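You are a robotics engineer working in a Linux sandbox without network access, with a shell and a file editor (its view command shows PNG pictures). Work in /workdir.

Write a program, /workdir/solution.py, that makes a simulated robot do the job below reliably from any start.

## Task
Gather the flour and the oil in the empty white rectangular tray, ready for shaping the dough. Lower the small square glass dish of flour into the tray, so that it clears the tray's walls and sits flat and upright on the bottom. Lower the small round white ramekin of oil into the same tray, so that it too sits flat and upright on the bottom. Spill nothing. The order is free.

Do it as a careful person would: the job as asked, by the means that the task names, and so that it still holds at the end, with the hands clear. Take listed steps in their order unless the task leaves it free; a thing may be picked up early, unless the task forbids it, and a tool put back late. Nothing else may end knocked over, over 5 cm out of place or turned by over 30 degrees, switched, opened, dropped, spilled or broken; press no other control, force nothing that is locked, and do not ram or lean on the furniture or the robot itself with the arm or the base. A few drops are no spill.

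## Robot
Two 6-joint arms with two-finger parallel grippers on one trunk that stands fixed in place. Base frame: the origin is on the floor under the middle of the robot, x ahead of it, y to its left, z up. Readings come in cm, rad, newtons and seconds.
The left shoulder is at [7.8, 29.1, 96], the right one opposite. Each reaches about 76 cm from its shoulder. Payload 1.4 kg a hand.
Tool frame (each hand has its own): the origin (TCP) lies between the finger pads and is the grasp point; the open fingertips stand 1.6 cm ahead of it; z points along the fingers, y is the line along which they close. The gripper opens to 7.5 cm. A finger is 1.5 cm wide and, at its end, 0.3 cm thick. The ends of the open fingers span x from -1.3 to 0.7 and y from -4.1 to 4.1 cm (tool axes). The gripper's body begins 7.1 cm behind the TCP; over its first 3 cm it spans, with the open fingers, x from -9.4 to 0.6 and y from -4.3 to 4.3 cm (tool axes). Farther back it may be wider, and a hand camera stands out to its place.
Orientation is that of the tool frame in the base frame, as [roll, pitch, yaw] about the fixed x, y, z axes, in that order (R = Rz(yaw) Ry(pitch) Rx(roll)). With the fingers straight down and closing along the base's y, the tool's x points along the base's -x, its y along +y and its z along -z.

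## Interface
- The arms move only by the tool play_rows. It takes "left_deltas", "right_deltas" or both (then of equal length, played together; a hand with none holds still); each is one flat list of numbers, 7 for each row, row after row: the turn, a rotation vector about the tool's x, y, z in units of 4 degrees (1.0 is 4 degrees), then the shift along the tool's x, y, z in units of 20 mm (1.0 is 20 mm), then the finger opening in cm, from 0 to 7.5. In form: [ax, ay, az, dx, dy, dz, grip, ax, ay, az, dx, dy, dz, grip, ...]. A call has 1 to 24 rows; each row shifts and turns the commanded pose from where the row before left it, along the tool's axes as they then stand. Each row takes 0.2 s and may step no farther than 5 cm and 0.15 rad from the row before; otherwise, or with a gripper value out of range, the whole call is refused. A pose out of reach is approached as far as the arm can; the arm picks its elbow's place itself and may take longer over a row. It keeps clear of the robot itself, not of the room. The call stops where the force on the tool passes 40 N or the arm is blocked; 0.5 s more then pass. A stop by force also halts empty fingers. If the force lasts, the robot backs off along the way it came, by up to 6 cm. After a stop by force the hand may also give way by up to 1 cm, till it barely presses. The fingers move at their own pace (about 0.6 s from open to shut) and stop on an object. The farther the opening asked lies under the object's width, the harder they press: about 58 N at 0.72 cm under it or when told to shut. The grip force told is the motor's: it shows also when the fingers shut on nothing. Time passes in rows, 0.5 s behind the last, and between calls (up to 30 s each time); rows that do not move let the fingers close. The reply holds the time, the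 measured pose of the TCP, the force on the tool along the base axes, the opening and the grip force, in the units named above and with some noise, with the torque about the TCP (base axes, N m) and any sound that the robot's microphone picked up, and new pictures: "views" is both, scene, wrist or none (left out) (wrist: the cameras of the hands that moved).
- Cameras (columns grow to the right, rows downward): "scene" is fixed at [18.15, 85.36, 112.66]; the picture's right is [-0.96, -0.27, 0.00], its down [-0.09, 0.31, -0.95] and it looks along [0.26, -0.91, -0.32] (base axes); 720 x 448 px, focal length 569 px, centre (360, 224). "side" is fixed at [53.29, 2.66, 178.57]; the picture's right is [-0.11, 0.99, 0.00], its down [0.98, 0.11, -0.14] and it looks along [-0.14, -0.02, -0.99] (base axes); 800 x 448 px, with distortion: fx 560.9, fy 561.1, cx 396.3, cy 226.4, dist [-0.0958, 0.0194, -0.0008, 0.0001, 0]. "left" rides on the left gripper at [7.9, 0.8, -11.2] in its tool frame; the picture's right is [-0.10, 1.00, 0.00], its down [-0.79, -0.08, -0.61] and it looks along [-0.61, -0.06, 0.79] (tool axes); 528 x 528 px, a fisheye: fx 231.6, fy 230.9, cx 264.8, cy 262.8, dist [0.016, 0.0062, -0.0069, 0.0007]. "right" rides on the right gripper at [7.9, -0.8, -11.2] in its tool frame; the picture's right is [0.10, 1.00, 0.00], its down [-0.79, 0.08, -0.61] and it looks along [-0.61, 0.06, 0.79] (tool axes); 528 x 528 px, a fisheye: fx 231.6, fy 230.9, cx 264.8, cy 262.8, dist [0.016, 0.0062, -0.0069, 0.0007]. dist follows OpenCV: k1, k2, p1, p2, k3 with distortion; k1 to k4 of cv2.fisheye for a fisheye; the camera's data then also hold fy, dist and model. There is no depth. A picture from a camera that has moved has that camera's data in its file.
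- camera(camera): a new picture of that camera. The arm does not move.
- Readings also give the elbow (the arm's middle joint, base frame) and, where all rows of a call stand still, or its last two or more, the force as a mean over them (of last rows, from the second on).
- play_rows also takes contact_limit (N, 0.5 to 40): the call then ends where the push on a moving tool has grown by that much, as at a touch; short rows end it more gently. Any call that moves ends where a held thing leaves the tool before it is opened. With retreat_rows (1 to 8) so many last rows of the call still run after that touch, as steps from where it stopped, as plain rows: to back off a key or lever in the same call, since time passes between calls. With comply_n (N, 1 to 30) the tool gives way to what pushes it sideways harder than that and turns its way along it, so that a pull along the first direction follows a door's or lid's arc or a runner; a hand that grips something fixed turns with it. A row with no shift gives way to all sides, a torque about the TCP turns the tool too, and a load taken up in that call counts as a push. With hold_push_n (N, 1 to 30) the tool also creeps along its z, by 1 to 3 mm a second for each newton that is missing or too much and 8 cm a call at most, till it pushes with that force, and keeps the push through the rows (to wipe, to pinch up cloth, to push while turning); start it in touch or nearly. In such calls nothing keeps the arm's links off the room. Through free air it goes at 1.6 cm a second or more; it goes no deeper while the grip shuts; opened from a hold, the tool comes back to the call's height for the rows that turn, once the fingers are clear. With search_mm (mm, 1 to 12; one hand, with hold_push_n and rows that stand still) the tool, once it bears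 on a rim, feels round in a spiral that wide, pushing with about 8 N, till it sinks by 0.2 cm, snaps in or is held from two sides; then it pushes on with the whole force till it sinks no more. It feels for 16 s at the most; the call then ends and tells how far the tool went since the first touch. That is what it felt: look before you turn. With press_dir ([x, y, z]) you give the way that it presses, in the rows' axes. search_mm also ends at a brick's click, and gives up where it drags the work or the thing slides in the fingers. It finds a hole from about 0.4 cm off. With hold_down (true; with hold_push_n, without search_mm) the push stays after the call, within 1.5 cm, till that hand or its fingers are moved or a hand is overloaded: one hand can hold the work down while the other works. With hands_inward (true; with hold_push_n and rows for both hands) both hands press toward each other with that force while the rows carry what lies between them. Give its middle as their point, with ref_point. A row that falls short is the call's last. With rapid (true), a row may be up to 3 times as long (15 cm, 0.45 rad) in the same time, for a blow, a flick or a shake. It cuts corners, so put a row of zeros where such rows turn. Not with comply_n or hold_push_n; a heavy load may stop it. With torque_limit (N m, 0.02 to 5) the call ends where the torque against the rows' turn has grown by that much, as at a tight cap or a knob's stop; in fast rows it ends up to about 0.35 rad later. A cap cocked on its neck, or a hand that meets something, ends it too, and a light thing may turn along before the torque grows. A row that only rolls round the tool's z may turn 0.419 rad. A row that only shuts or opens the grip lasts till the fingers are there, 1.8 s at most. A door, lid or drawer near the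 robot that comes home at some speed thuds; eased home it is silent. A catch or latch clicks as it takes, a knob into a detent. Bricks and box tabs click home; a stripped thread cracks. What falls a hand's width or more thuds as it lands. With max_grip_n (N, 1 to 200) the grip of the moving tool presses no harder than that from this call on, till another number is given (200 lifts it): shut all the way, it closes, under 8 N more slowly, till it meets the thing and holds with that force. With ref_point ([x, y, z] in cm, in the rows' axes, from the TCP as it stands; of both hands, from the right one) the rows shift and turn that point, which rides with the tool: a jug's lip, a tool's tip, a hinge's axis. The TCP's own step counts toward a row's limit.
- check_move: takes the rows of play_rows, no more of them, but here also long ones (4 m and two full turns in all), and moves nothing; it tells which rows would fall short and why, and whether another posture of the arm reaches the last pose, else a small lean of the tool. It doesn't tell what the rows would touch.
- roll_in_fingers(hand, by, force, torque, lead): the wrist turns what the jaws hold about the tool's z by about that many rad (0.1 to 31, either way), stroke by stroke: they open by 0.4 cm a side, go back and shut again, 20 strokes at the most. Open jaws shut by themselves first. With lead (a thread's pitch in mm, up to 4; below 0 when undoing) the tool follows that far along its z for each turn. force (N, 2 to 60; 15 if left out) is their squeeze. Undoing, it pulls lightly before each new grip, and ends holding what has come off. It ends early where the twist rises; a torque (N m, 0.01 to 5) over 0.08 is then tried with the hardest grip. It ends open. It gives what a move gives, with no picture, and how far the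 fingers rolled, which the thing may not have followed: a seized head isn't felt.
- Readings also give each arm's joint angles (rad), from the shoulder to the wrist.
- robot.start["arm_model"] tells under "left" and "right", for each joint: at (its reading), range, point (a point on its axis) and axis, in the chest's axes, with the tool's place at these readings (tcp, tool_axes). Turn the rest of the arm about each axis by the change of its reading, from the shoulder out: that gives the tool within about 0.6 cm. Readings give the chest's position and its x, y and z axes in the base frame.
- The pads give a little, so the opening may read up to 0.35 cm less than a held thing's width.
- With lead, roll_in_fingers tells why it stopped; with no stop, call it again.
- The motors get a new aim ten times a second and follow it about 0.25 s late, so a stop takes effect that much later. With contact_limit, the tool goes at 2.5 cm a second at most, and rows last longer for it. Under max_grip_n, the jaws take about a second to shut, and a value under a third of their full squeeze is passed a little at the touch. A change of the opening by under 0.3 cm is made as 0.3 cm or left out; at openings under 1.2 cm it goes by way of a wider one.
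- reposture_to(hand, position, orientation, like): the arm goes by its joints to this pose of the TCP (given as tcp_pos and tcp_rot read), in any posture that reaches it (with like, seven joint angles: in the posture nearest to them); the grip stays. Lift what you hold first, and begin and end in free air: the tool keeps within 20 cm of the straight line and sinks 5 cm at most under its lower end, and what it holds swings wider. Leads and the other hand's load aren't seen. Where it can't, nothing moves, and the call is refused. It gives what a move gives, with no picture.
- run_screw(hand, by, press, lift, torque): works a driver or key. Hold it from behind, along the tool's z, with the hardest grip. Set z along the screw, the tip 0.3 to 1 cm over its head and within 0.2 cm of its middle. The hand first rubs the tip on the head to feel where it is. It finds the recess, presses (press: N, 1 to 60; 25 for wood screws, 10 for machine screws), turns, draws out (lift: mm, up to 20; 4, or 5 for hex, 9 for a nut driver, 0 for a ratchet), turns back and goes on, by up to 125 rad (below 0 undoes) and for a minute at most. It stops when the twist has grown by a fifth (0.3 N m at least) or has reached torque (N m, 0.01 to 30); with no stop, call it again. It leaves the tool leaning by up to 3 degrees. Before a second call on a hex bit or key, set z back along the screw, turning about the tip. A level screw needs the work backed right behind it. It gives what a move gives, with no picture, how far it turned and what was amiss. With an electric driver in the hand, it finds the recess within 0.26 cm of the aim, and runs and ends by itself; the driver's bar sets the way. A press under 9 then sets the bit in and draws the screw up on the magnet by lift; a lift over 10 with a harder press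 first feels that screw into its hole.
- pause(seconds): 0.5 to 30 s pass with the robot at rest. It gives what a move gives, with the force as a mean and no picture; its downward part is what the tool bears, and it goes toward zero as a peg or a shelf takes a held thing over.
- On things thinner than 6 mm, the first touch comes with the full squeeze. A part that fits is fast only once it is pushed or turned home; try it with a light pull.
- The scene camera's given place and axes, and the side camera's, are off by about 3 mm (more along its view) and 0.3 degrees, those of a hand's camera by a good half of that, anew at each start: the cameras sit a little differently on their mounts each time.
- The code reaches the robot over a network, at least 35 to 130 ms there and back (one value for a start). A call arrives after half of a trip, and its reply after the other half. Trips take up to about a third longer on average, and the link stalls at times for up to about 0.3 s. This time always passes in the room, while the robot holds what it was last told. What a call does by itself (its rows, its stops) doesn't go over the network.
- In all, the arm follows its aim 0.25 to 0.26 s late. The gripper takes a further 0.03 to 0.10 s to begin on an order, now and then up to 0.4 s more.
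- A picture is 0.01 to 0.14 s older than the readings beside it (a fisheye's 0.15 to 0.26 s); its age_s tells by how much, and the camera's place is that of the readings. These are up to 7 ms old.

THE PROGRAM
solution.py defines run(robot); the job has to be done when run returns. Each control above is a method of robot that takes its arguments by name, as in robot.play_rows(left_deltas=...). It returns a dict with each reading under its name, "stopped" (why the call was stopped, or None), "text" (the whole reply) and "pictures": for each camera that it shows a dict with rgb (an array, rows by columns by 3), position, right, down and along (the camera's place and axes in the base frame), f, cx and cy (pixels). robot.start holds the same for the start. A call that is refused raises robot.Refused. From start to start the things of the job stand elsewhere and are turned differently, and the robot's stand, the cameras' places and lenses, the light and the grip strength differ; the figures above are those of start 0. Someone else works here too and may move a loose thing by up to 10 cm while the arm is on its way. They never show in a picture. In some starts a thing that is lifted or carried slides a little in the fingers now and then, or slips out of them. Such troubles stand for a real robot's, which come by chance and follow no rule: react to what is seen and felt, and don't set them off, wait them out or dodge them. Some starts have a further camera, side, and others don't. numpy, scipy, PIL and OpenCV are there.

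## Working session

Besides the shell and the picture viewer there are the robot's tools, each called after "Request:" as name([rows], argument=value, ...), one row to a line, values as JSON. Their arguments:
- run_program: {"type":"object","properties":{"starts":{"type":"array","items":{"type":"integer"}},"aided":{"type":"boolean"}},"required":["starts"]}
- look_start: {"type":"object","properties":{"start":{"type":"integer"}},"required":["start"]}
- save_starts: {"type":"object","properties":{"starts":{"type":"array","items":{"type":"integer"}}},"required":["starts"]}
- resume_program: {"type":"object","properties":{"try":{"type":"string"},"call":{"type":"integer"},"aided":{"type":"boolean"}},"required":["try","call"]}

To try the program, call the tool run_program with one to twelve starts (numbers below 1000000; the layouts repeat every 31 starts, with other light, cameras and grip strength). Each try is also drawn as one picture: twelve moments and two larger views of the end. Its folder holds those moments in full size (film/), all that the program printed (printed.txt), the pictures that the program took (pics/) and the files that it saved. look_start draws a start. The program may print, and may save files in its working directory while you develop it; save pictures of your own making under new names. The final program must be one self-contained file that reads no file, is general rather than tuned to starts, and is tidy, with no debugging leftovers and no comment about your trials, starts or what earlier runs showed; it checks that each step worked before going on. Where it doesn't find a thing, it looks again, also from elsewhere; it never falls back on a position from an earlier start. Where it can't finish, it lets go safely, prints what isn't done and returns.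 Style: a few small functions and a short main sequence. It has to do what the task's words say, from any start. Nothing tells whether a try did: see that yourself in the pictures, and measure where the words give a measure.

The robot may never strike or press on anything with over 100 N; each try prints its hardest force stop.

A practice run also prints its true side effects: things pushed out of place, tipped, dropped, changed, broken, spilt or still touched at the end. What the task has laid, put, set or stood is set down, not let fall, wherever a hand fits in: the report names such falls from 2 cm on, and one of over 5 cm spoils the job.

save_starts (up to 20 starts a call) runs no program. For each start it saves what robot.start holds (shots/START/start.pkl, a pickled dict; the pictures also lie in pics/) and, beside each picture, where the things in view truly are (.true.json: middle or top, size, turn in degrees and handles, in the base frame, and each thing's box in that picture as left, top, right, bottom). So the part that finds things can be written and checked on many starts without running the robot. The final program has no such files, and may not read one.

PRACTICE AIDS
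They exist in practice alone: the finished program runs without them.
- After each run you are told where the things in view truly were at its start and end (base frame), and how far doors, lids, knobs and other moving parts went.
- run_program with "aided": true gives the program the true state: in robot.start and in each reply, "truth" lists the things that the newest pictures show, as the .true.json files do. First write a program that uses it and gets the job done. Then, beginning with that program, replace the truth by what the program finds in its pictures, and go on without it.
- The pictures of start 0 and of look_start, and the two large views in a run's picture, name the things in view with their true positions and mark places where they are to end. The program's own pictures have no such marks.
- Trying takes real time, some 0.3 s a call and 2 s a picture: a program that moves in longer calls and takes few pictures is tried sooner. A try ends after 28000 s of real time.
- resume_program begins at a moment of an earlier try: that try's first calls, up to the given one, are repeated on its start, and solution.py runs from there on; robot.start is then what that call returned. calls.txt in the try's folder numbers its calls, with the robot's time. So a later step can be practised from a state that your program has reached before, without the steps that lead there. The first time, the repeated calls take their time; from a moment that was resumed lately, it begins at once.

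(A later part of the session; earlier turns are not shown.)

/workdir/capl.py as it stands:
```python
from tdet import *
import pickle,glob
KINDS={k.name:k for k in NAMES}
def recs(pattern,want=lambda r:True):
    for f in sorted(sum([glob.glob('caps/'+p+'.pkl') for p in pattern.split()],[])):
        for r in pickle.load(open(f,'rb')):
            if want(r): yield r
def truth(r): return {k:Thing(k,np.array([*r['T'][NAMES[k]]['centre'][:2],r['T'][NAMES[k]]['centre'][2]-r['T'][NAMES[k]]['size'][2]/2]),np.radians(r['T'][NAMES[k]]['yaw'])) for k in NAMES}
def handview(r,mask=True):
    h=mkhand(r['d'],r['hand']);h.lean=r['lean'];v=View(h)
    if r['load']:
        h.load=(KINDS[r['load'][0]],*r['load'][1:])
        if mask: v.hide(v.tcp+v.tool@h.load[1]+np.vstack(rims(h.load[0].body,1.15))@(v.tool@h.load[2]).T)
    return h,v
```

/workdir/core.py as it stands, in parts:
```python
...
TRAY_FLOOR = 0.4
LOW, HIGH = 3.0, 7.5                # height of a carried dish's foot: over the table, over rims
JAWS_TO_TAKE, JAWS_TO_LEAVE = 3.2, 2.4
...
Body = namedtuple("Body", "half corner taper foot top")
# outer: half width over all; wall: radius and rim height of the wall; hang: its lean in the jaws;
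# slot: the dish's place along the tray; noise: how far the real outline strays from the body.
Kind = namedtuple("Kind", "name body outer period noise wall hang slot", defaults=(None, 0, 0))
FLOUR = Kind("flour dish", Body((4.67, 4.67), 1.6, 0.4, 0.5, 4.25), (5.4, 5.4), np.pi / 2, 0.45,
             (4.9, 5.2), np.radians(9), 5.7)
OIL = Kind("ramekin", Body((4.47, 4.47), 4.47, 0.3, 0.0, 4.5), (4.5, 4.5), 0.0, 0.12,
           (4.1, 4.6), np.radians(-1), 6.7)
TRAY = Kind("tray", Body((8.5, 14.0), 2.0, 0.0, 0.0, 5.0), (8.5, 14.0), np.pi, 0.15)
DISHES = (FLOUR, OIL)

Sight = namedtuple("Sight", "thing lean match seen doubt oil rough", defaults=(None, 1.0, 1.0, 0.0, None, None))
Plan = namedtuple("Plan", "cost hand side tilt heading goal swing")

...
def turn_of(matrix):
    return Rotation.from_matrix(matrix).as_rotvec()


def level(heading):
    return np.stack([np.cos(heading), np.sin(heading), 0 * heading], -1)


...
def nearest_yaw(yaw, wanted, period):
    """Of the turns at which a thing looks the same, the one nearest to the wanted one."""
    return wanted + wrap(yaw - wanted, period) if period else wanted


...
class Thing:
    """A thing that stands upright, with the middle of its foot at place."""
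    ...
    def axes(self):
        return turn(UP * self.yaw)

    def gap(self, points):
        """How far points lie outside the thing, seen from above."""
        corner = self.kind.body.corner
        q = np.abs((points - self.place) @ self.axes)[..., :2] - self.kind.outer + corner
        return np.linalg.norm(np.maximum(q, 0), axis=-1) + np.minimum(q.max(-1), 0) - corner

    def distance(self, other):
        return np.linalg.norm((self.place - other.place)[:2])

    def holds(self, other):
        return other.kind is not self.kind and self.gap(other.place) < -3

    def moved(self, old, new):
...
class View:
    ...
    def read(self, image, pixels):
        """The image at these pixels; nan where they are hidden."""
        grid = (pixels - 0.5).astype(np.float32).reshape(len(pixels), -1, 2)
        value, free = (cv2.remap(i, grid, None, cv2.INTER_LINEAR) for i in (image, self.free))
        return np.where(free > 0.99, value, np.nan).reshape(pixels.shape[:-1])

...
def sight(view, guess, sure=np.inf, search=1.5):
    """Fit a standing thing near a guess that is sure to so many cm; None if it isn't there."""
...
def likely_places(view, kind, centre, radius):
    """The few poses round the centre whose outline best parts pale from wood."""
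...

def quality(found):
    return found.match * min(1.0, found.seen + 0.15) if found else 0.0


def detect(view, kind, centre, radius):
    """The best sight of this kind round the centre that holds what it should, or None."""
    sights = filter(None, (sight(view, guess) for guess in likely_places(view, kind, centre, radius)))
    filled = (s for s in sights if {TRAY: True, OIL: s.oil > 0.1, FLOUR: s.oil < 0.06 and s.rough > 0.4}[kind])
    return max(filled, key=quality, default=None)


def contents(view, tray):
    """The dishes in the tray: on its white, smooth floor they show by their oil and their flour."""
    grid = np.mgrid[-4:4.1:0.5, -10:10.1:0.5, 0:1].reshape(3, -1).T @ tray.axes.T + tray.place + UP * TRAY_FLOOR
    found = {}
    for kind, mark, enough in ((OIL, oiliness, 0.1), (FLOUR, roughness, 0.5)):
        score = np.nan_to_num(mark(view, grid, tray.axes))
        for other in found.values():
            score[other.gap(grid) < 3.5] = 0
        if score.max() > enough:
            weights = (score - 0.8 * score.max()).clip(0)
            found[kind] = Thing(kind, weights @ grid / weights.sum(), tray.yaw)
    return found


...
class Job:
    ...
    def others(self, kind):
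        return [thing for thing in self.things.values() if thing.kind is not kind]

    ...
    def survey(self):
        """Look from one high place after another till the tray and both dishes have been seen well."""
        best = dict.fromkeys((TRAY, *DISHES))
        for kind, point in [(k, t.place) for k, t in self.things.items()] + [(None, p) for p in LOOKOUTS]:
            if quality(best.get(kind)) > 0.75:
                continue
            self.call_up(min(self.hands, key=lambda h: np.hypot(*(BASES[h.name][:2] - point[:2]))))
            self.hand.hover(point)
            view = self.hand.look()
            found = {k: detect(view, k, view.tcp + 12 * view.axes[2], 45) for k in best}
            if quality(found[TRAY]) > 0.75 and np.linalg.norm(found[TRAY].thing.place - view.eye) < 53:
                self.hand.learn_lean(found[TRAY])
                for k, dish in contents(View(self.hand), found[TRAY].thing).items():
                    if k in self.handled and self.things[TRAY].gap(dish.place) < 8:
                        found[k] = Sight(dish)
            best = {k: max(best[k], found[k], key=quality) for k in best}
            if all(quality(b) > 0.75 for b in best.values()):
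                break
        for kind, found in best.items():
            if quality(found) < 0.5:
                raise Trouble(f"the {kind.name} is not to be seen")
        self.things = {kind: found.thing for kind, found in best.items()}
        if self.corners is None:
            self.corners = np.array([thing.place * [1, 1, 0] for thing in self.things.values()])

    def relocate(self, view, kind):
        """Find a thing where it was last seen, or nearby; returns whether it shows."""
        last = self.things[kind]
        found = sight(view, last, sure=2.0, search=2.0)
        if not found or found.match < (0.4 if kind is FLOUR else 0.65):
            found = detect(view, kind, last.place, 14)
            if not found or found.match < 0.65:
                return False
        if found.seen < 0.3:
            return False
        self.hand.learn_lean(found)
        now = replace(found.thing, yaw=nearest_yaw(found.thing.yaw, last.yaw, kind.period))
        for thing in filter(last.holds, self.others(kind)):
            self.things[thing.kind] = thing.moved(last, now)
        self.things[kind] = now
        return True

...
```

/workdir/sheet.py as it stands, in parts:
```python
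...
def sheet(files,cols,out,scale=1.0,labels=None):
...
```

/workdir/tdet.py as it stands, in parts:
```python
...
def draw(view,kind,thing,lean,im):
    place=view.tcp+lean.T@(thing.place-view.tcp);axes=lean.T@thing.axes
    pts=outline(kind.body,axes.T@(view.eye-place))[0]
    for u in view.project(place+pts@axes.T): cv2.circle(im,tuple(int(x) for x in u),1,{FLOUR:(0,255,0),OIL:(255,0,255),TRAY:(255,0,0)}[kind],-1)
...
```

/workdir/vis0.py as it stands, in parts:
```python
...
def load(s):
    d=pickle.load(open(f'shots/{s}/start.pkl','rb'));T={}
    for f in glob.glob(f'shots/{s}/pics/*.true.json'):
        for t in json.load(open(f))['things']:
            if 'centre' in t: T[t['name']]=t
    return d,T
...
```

View /workdir/v/a.png

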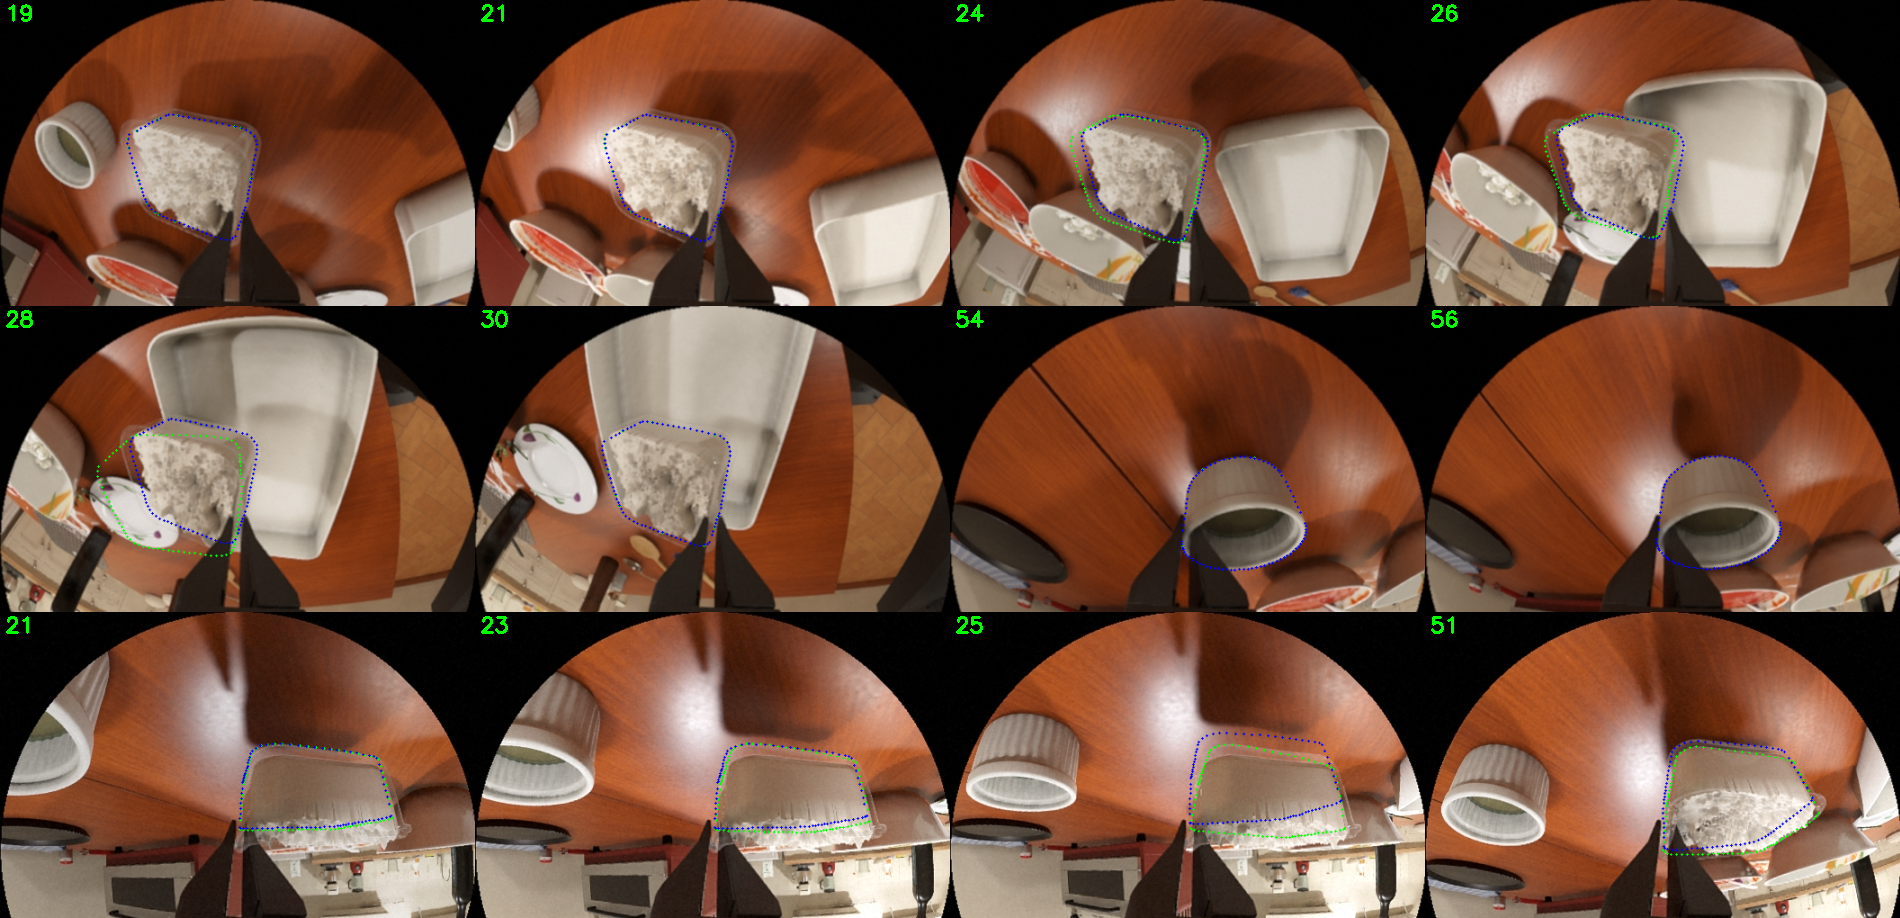

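```bash
cd /workdir; python - <<'EOF'
s=open('core.py').read()
def rep(a,b,n=1):
    global s
    assert s.count(a)==n,(a,s.count(a))
    s=s.replace(a,b)
rep("LOW, HIGH = 3.0, 7.5 ","LOW, HIGH = 3.0, 8.0 ")
rep('''# outer: half width over all; wall: radius and rim height of the wall; hang: its lean in the jaws;
# slot: the dish's place along the tray; noise: how far the real outline strays from the body.
Kind = namedtuple("Kind", "name body outer period noise wall hang slot", defaults=(None, 0, 0))
FLOUR = Kind("flour dish", Body((4.67, 4.67), 1.6, 0.4, 0.5, 4.25), (5.4, 5.4), np.pi / 2, 0.45,
             (4.9, 5.2), np.radians(9), 5.7)
OIL = Kind("ramekin", Body((4.47, 4.47), 4.47, 0.3, 0.0, 4.5), (4.5, 4.5), 0.0, 0.12,
           (4.1, 4.6), np.radians(-1), 6.7)
TRAY = Kind("tray", Body((8.5, 14.0), 2.0, 0.0, 0.0, 5.0), (8.5, 14.0), np.pi, 0.15)
''','''# A dish's wall: its radius and rim height, how deep the fingers go and how it leans between them.
Wall = namedtuple("Wall", "radius rim depth hang")
# outer: half widths over all; period: the turn after which it looks the same; noise: how far the real
# outline strays from the body; match: the least that is believed; slot: its place along the tray.
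Kind = namedtuple("Kind", "name body outer period noise match wall slot", defaults=(None, None))
FLOUR = Kind("flour dish", Body((4.67, 4.67), 1.6, 0.4, 0.5, 4.25), (5.4, 5.4), np.pi / 2, 0.45, 0.4,
             Wall(4.9, 5.2, 3.0, np.radians(8)), 5.7)
OIL = Kind("ramekin", Body((4.47, 4.47), 4.47, 0.3, 0.0, 4.5), (4.5, 4.5), 0.0, 0.12, 0.65,
           Wall(4.1, 4.6, 2.35, np.radians(-1)), 6.7)
TRAY = Kind("tray", Body((8.5, 14.0), 2.0, 0.0, 0.0, 5.0), (8.5, 14.0), np.pi, 0.15, 0.75)
''')
rep('''Plan = namedtuple("Plan", "cost hand side tilt heading goal swing")''','''Plan = namedtuple("Plan", "cost hand side tilt heading goal swing final", defaults=(True,))''')
rep('''        return other.kind is not self.kind and self.gap(other.place) < -3
''','''        return other.kind is not self.kind and self.gap(other.place) < 1 - other.kind.outer[0]
''')
rep('''def detect(view, kind, centre, radius):
    """The best sight of this kind round the centre that holds what it should, or None."""
    sights = filter(None, (sight(view, guess) for guess in likely_places(view, kind, centre, radius)))
    filled = (s for s in sights if {TRAY: True, OIL: s.oil > 0.1, FLOUR: s.oil < 0.06 and s.rough > 0.4}[kind])
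    return max(filled, key=quality, default=None)
''','''def detect(view, kind, centre, radius):
    """The sights of this kind round the centre that hold what they should."""
    sights = filter(None, (sight(view, guess) for guess in likely_places(view, kind, centre, radius)))
    return [s for s in sights if {TRAY: True, OIL: s.oil > 0.1, FLOUR: s.oil < 0.06 and s.rough > 0.4}[kind]]


def track(view, last):
    """The thing where it was last seen or nearby; None unless the picture pins it down."""
    kind, near = last.kind, sight(view, last, sure=2.0, search=2.0)
    sights = [near] if near and near.match > kind.match else []
    if kind is TRAY or not sights:
        sights += [s for s in detect(view, kind, last.place, 14) if s.match > max(kind.match, 0.65)
                   and abs(nearest_yaw(s.thing.yaw, last.yaw, kind.period) - last.yaw) < 0.8]
    best = max(sights, key=lambda s: (s.match - 0.6) * s.seen + 0.01 * (s is near), default=None)
    return best if best and best.seen > 0.2 and best.doubt < 1.0 else None
''')
rep('''        found = sight(view, last, sure=2.0, search=2.0)
        if not found or found.match < (0.4 if kind is FLOUR else 0.65):
            found = detect(view, kind, last.place, 14)
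            if not found or found.match < 0.65:
                return False
        if found.seen < 0.3:
            return False
''','''        found = track(view, last)
        if not found:
            return False
''')
rep('''            found = {k: detect(view, k, view.tcp + 12 * view.axes[2], 45) for k in best}
''','''            found = {k: max(detect(view, k, view.tcp + 12 * view.axes[2], 45), key=quality, default=None) for k in best}
''')
open('core.py','w').write(s)
EOF
cat > t8.py <<'EOF'
from capl import *
rng=np.random.default_rng(0);rows=[]
R=list(recs(sys.argv[1]));seen=set()
for i,r in enumerate(R):
    h,v=handview(r);T=truth(r);K=KINDS[r['kind']]
    key=(r['run'],K.name,tuple(np.round(v.tcp/3)),bool(r['load']))
    if key in seen: continue
    seen.add(key)
    final=r['who']=='carry' and (i+1==len(R) or R[i+1]['who']!='carry' or R[i+1]['run']!=r['run']) and T[TRAY].gap(v.tcp)<1
    def err(f):
        p=v.tcp*[1,1,0];return np.linalg.norm(((p-f.thing.place)@replace(f.thing,yaw=nearest_yaw(f.thing.yaw,T[K].yaw,K.period)).axes-(p-T[K].place)@T[K].axes)[:2]),f.thing.distance(T[K])
    for d in(1,3,6,10):
        g=Thing(K,T[K].place+d*level(np.array(rng.uniform(0,7))),T[K].yaw+rng.normal()*.02*d)
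        f=track(v,g)
        rows.append(dict(run=r['run'],n=r['n'],kind=K.name,who=r['who'],final=final,h=v.eye[2]-76,gap=T[K].gap(v.tcp),d=d,f=f and (f.match,f.seen,f.doubt,*err(f),f.thing.distance(g))))
pickle.dump(rows,open('t8_%s.pkl'%sys.argv[1][:3],'wb'))
EOF
cat > t8s.py <<'EOF'
import pickle,glob,numpy as np
rows=sum([pickle.load(open(f,'rb')) for f in glob.glob('t8_*.pkl')],[])
for kind in('tray','flour dish','ramekin'):
  for who in('approach','take','carry','final'):
    R=[r for r in rows if r['kind']==kind and ('final' if r['final'] else r['who'])==who]
    if R: print(kind,who,len(R)//4,' '.join('d%d: none %d bad %d |'%(d,sum(not r['f'] for r in R if r['d']==d),sum(min(r['f'][3:5])>(1.5 if kind!='tray' or who=='final' else 1.5+.12*r['gap']) for r in R if r['d']==d and r['f'])) for d in(1,3,6,10)))
for r in sorted([r for r in rows if r['f'] and min(r['f'][3:5])>1.5+.12*max(r['gap'],0)],key=lambda r:-min(r['f'][3:5]))[:22]: print(r['run'],r['n'],r['kind'],r['who'],r['d'],'h%.0f gap%.0f'%(r['h'],r['gap']),'m%.2f s%.2f d%.2f e%.1f c%.1f moved%.1f'%r['f'])
EOF
export OMP_NUM_THREADS=1 OPENBLAS_NUM_THREADS=1; (time python t8.py '007*') > /tmp/c1.txt 2>&1 & (time python t8.py '008*') > /tmp/c2.txt 2>&1; wait; grep -v '^$\|user\|sys' /tmp/c1.txt /tmp/c2.txt; python t8s.py
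```

```text
/tmp/c1.txt:real	1m1.337s
/tmp/c2.txt:real	1m47.661s
tray approach 54 d1: none 23 bad 0 | d3: none 22 bad 0 | d6: none 26 bad 1 | d10: none 26 bad 1 |
tray carry 102 d1: none 45 bad 3 | d3: none 46 bad 4 | d6: none 50 bad 6 | d10: none 51 bad 3 |
tray final 17 d1: none 0 bad 1 | d3: none 0 bad 1 | d6: none 0 bad 2 | d10: none 0 bad 1 |
flour dish approach 24 d1: none 0 bad 1 | d3: none 0 bad 2 | d6: none 4 bad 2 | d10: none 3 bad 2 |
flour dish take 39 d1: none 0 bad 0 | d3: none 0 bad 2 | d6: none 7 bad 7 | d10: none 10 bad 3 |
ramekin approach 30 d1: none 0 bad 0 | d3: none 0 bad 0 | d6: none 3 bad 6 | d10: none 2 bad 4 |
ramekin take 35 d1: none 1 bad 0 | d3: none 1 bad 0 | d6: none 12 bad 6 | d10: none 15 bad 3 |
008_start7 137 ramekin approach 10 h14 gap1 m0.76 s1.00 d0.34 e14.7 c14.7 moved4.9
008_start6 12 flour dish take 10 h18 gap-1 m0.49 s1.00 d0.57 e14.1 c13.7 moved3.7
008_start7 137 ramekin approach 6 h14 gap1 m0.75 s1.00 d0.35 e13.4 c13.4 moved7.5
008_start2 44 ramekin approach 10 h14 gap1 m0.75 s1.00 d0.33 e13.0 c13.0 moved3.0
008_start7 171 ramekin take 6 h12 gap-1 m0.70 s0.55 d0.51 e10.7 c10.7 moved6.5
008_start2 82 ramekin take 6 h14 gap0 m0.70 s0.87 d0.32 e10.6 c10.6 moved5.5
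008_start0 75 ramekin take 10 h12 gap1 m0.74 s0.59 d0.43 e10.0 c10.0 moved2.1
007_start3 46 ramekin approach 10 h20 gap1 m0.80 s1.00 d0.23 e9.9 c9.9 moved0.6
007_start6 50 ramekin take 10 h12 gap1 m0.74 s0.58 d0.43 e9.9 c9.9 moved3.1
007_start2 122 ramekin approach 6 h20 gap0 m0.82 s1.00 d0.24 e9.8 c9.8 moved3.9
008_start3 111 ramekin take 10 h12 gap0 m0.75 s1.00 d0.25 e9.6 c9.6 moved2.0
007_start3 46 ramekin approach 6 h20 gap1 m0.80 s1.00 d0.24 e9.5 c9.5 moved7.3
007_start3 58 ramekin approach 10 h20 gap0 m0.80 s1.00 d0.22 e9.5 c9.5 moved2.3
007_start6 50 ramekin take 6 h12 gap1 m0.72 s0.56 d0.45 e9.4 c9.4 moved3.4
008_start3 111 ramekin take 6 h12 gap0 m0.76 s1.00 d0.26 e9.3 c9.3 moved5.1
007_start3 58 ramekin approach 6 h20 gap0 m0.79 s1.00 d0.23 e9.3 c9.3 moved3.5
007_start10 103 ramekin approach 6 h14 gap2 m0.66 s1.00 d0.31 e9.2 c9.2 moved4.2
007_start2 78 ramekin approach 6 h21 gap2 m0.79 s1.00 d0.23 e8.8 c8.8 moved4.6
008_start7 13 flour dish take 10 h12 gap-1 m0.40 s0.63 d0.65 e7.6 c8.1 moved4.2
007_start4 8 flour dish approach 10 h17 gap-1 m0.42 s1.00 d0.64 e7.6 c7.5 moved2.6
008_start7 38 flour dish take 10 h12 gap-1 m0.43 s0.77 d0.57 e7.3 c8.5 moved1.6
007_start6 47 ramekin take 6 h17 gap1 m0.70 s0.80 d0.20 e6.6 c6.6 moved2.0
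```

```bash
cd /workdir; cat > t9.py <<'EOF'
from capl import *
rng=np.random.default_rng(1);ims=[];lab=[]
for spec in sys.argv[1:]:
    run,n,k=spec.split(',');K={'t':TRAY,'o':OIL,'f':FLOUR}[k]
    for r in recs(run,lambda r:r['kind']==K.name and r['n']==int(n)):
        h,v=handview(r);T=truth(r);im=v.camera['rgb'][:,:,::-1].copy();out=[]
        for a in range(12):
            g=Thing(K,T[K].place+(6,10)[a%2]*level(np.array(a*.52)),T[K].yaw);f=track(v,g)
            if f and f.thing.distance(T[K])>2.5: draw(v,K,f.thing,f.lean,im);out.append('m%.2f o%.2f r%.2f z%.1f tilt%.0f e%.0f'%(f.match,f.oil,f.rough,f.thing.place[2]-76,np.degrees(np.linalg.norm(turn_of(f.lean))),f.thing.distance(T[K])))
        print(spec,out[:3],len(out))
        ims.append(im[:340]);lab.append(spec[4:]);break
sheet(ims,4,'v/a.png',0.9,lab)
EOF
python t9.py 008_start7,137,o 008_start2,82,o 007_start3,46,o 008_start0,75,o 008_start6,12,f 007_start4,8,f 008_start7,13,f 007_start6,47,o
```

```text
008_start7,137,o ['m0.70 onan r0.29 z-0.6 tilt7 e13', 'm0.75 onan r0.26 z-0.8 tilt7 e14', 'm0.75 onan r0.27 z-0.6 tilt7 e13'] 3
008_start2,82,o ['m0.68 onan r0.42 z-1.1 tilt8 e11', 'm0.70 onan r0.45 z-0.9 tilt8 e11'] 2
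007_start3,46,o ['m0.80 o0.01 r0.19 z-1.1 tilt9 e10', 'm0.80 o0.01 r0.20 z-1.2 tilt9 e10'] 2
008_start0,75,o ['m0.74 onan r0.24 z-0.9 tilt6 e10', 'm0.75 onan r0.22 z-1.0 tilt6 e10'] 2
008_start6,12,f ['m0.48 o0.18 r0.39 z0.2 tilt1 e14'] 1
007_start4,8,f ['m0.44 onan r0.64 z0.0 tilt1 e6', 'm0.46 onan r0.58 z-0.4 tilt2 e10', 'm0.49 o0.00 r0.88 z0.0 tilt0 e5'] 3
008_start7,13,f ['m0.51 onan rnan z0.1 tilt0 e7', 'm0.45 onan rnan z-0.2 tilt0 e9'] 2
007_start6,47,o ['m0.72 o0.02 r0.17 z-1.4 tilt8 e7', 'm0.68 o0.01 r0.19 z-1.3 tilt8 e6'] 2
```

View /workdir/v/a.png

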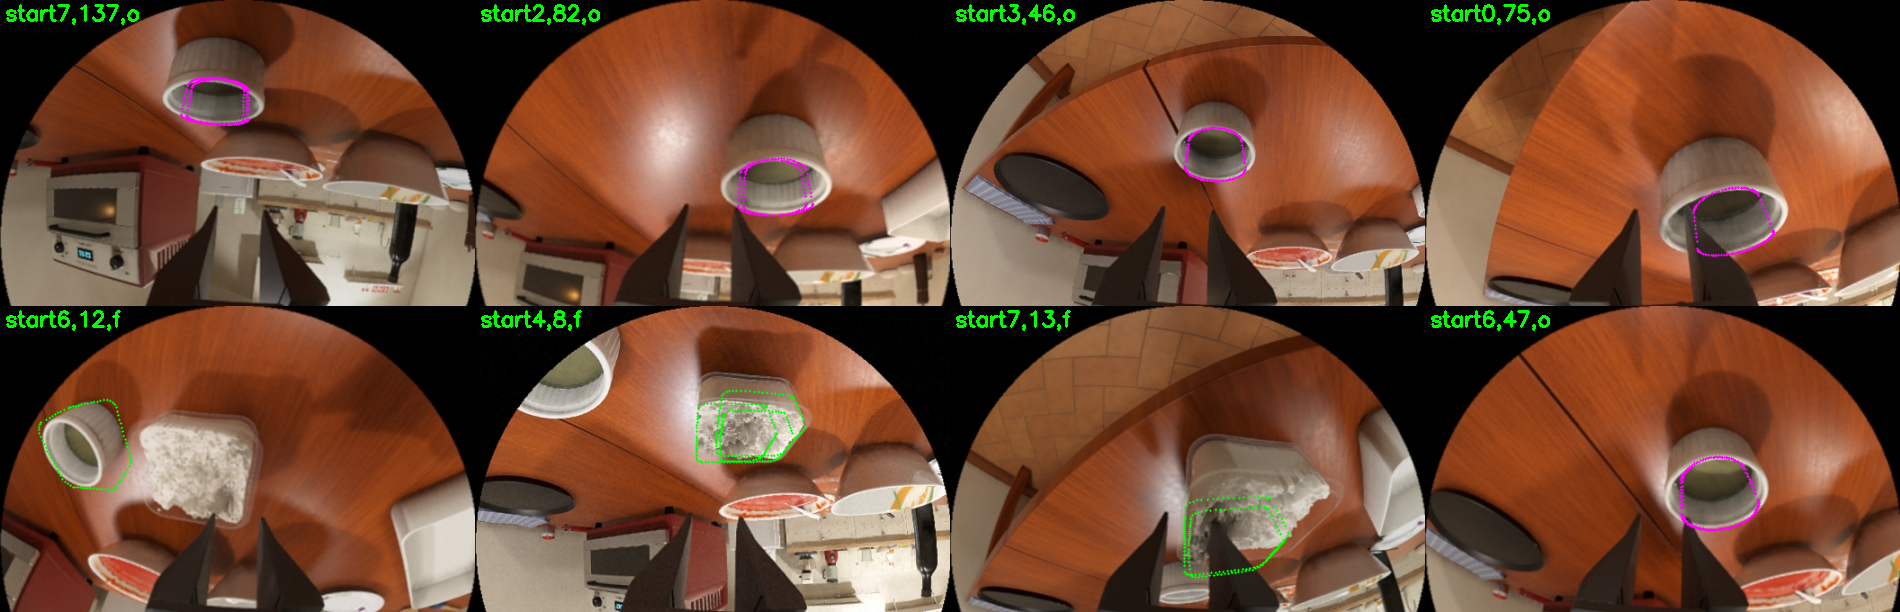

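```bash
cd /workdir; python - <<'EOF'
s=open('core.py').read()
def rep(a,b,n=1):
    global s
    assert s.count(a)==n,(a,s.count(a))
    s=s.replace(a,b)
a=s.index("def quality(found):");b=s.index("def contents(view, tray):")
s=s[:a]+'''def detect(view, kind, centre, radius):
    """The sights of this kind round the centre, but for those that show the wrong contents."""
    sights = filter(None, (sight(view, guess) for guess in likely_places(view, kind, centre, radius)))
    return [s for s in sights if not {TRAY: False, OIL: s.oil < 0.1, FLOUR: s.oil > 0.06 or s.rough < 0.4}[kind]]


def quality(found):
    """How far a sight can be trusted by itself; a dish has to be seen from above."""
    if not found or found.thing.kind in DISHES and np.isnan(found.oil + found.rough):
        return 0.0
    return found.match * min(1.0, found.seen + 0.15)


def track(view, last, others):
    """The thing where it was last seen or nearby; None unless the picture pins it down."""
    kind, near = last.kind, sight(view, last, sure=2.0, search=2.0)
    sights = [s for s in detect(view, kind, last.place, 14)
              if abs(nearest_yaw(s.thing.yaw, last.yaw, kind.period) - last.yaw) < 0.8
              and not any(o.gap(s.thing.place) < 2 for o in others if not last.holds(o) and not o.holds(last))]
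    best = max((s for s in [near, *sights] if s and s.match > kind.match),
               key=lambda s: (s.match + 0.03 * (s is near) - kind.match + 0.15) * s.seen, default=None)
    return best if best and best.seen > 0.2 and best.doubt < 1.0 else None


'''+s[b:]
rep("found = track(view, last)","found = track(view, last, self.others(kind))")
rep("defaults=(None, 1.0, 1.0, 0.0, None, None)","defaults=(None, 1.0, 1.0, 0.0, 0.0, 0.0)")
open('core.py','w').write(s)
s=open('t8.py').read()
s=s.replace("f=track(v,g)","f=track(v,g,[T[k] for k in T if k is not K])").replace("f.thing.distance(g))","f.thing.distance(g),f.oil,f.rough,np.degrees(np.linalg.norm(turn_of(f.lean))))")
open('t8.py','w').write(s)
s=open('t8s.py').read()
s=s.replace("moved%.1f'","moved%.1f o%.2f r%.2f lean%.0f'")
s+='''
for kind in('tray','flour dish','ramekin'):
    A=np.array([r['f'] for r in rows if r['kind']==kind and r['d']==1 and r['f']])
    print(kind,*['%s %s'%(n,np.nanpercentile(A[:,i],[0,5,50,95,100]).round(2).tolist()) for n,i in(('m',0),('oil',6),('rough',7),('lean',8))])
'''
open('t8s.py','w').write(s)
EOF
export OMP_NUM_THREADS=1 OPENBLAS_NUM_THREADS=1; (time python t8.py '007*') > /tmp/c1.txt 2>&1 & (time python t8.py '008*') > /tmp/c2.txt 2>&1; wait; grep -v '^$\|user\|sys' /tmp/c1.txt /tmp/c2.txt; python t8s.py
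```

```text
/tmp/c1.txt:real	1m9.905s
/tmp/c2.txt:real	2m11.483s
tray approach 54 d1: none 23 bad 0 | d3: none 22 bad 0 | d6: none 27 bad 1 | d10: none 31 bad 1 |
tray carry 102 d1: none 45 bad 3 | d3: none 46 bad 4 | d6: none 58 bad 6 | d10: none 67 bad 4 |
tray final 17 d1: none 0 bad 1 | d3: none 0 bad 1 | d6: none 4 bad 5 | d10: none 11 bad 4 |
flour dish approach 24 d1: none 0 bad 1 | d3: none 0 bad 3 | d6: none 0 bad 3 | d10: none 0 bad 3 |
flour dish take 39 d1: none 0 bad 0 | d3: none 0 bad 0 | d6: none 0 bad 2 | d10: none 0 bad 1 |
ramekin approach 30 d1: none 0 bad 0 | d3: none 0 bad 0 | d6: none 0 bad 0 | d10: none 0 bad 0 |
ramekin take 35 d1: none 1 bad 0 | d3: none 1 bad 0 | d6: none 3 bad 0 | d10: none 2 bad 1 |
008_start0 75 ramekin take 10 h12 gap1 m0.74 s0.59 d0.43 e10.0 c10.0 moved2.1 onan r0.27 lean6
008_start4 8 flour dish approach 10 h17 gap-2 m0.51 s1.00 d0.70 e10.7 c9.0 moved16.3 onan r0.56 lean2
008_start3 225 tray carry 10 h21 gap-4 m0.91 s0.35 d0.89 e9.0 c8.8 moved7.6 o-0.00 r0.00 lean0
007_start6 30 tray carry 10 h21 gap-4 m0.85 s0.28 d0.55 e7.6 c7.8 moved3.0 onan rnan lean0
008_start4 46 flour dish take 6 h10 gap-1 m0.49 s0.84 d0.66 e6.5 c6.8 moved2.6 onan r0.44 lean1
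008_start4 8 flour dish approach 6 h17 gap-2 m0.58 s1.00 d0.56 e5.9 c5.6 moved9.7 onan r0.82 lean0
007_start4 92 flour dish approach 3 h16 gap-2 m0.58 s1.00 d0.58 e5.9 c5.6 moved4.3 onan r0.83 lean0
008_start4 8 flour dish approach 3 h17 gap-2 m0.57 s1.00 d0.55 e5.8 c5.6 moved6.3 onan r0.82 lean0
007_start4 8 flour dish approach 6 h17 gap-1 m0.56 s1.00 d0.58 e5.7 c5.6 moved9.9 onan r0.81 lean0
007_start4 8 flour dish approach 10 h17 gap-1 m0.57 s1.00 d0.58 e5.7 c5.6 moved8.3 onan r0.79 lean0
008_start3 171 tray carry 6 h18 gap7 m0.84 s0.37 d0.37 e5.1 c5.5 moved11.4 onan r0.37 lean1
008_start3 93 tray carry 6 h19 gap-3 m0.95 s0.26 d0.64 e4.8 c5.0 moved8.3 o-0.01 r0.00 lean1
008_start4 93 tray carry 10 h19 gap-3 m0.93 s0.28 d0.65 e4.4 c4.2 moved13.2 o-0.00 r0.00 lean0
008_start4 40 tray approach 10 h20 gap19 m0.77 s0.35 d0.86 e5.8 c3.9 moved12.8 onan rnan lean0
008_start4 40 tray approach 6 h20 gap19 m0.77 s0.35 d0.86 e5.7 c3.9 moved8.3 onan rnan lean0
008_start0 25 tray carry 10 h21 gap-6 m0.87 s0.39 d0.45 e3.9 c3.9 moved8.4 o-0.00 r0.00 lean1
008_start0 27 tray carry 6 h22 gap-4 m0.94 s0.31 d0.52 e3.8 c4.0 moved2.7 o-0.00 r0.00 lean1
007_start0 27 tray carry 6 h21 gap-4 m0.94 s0.31 d0.53 e3.6 c3.8 moved2.8 o-0.00 r0.01 lean1
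008_start0 27 tray carry 10 h22 gap-4 m0.95 s0.32 d0.55 e3.3 c3.5 moved13.1 o-0.00 r0.00 lean1
008_start4 127 tray carry 3 h18 gap3 m0.76 s0.33 d0.58 e3.2 c3.4 moved0.7 o-0.00 r0.87 lean1
008_start3 223 tray carry 10 h21 gap-2 m0.93 s0.33 d0.46 e3.3 c3.2 moved12.9 o-0.01 r0.03 lean0
008_start3 223 tray carry 6 h21 gap-2 m0.93 s0.33 d0.46 e3.3 c3.2 moved2.9 o-0.01 r0.04 lean0
tray m [0.77, 0.82, 0.96, 0.99, 0.99] oil [-0.01, -0.01, -0.0, 0.02, 0.02] rough [0.0, 0.0, 0.04, 0.46, 0.54] lean [0.11, 0.14, 0.71, 1.76, 3.95]
flour dish m [0.52, 0.6, 0.72, 0.82, 0.85] oil [-0.01, -0.0, -0.0, 0.0, 0.01] rough [0.6, 0.82, 0.91, 0.98, 0.98] lean [0.02, 0.08, 0.3, 1.12, 1.5]
ramekin m [0.77, 0.85, 0.95, 0.98, 0.99] oil [0.08, 0.11, 0.17, 0.28, 0.28] rough [0.15, 0.18, 0.33, 0.52, 0.6] lean [0.03, 0.11, 0.64, 2.56, 3.68]
```

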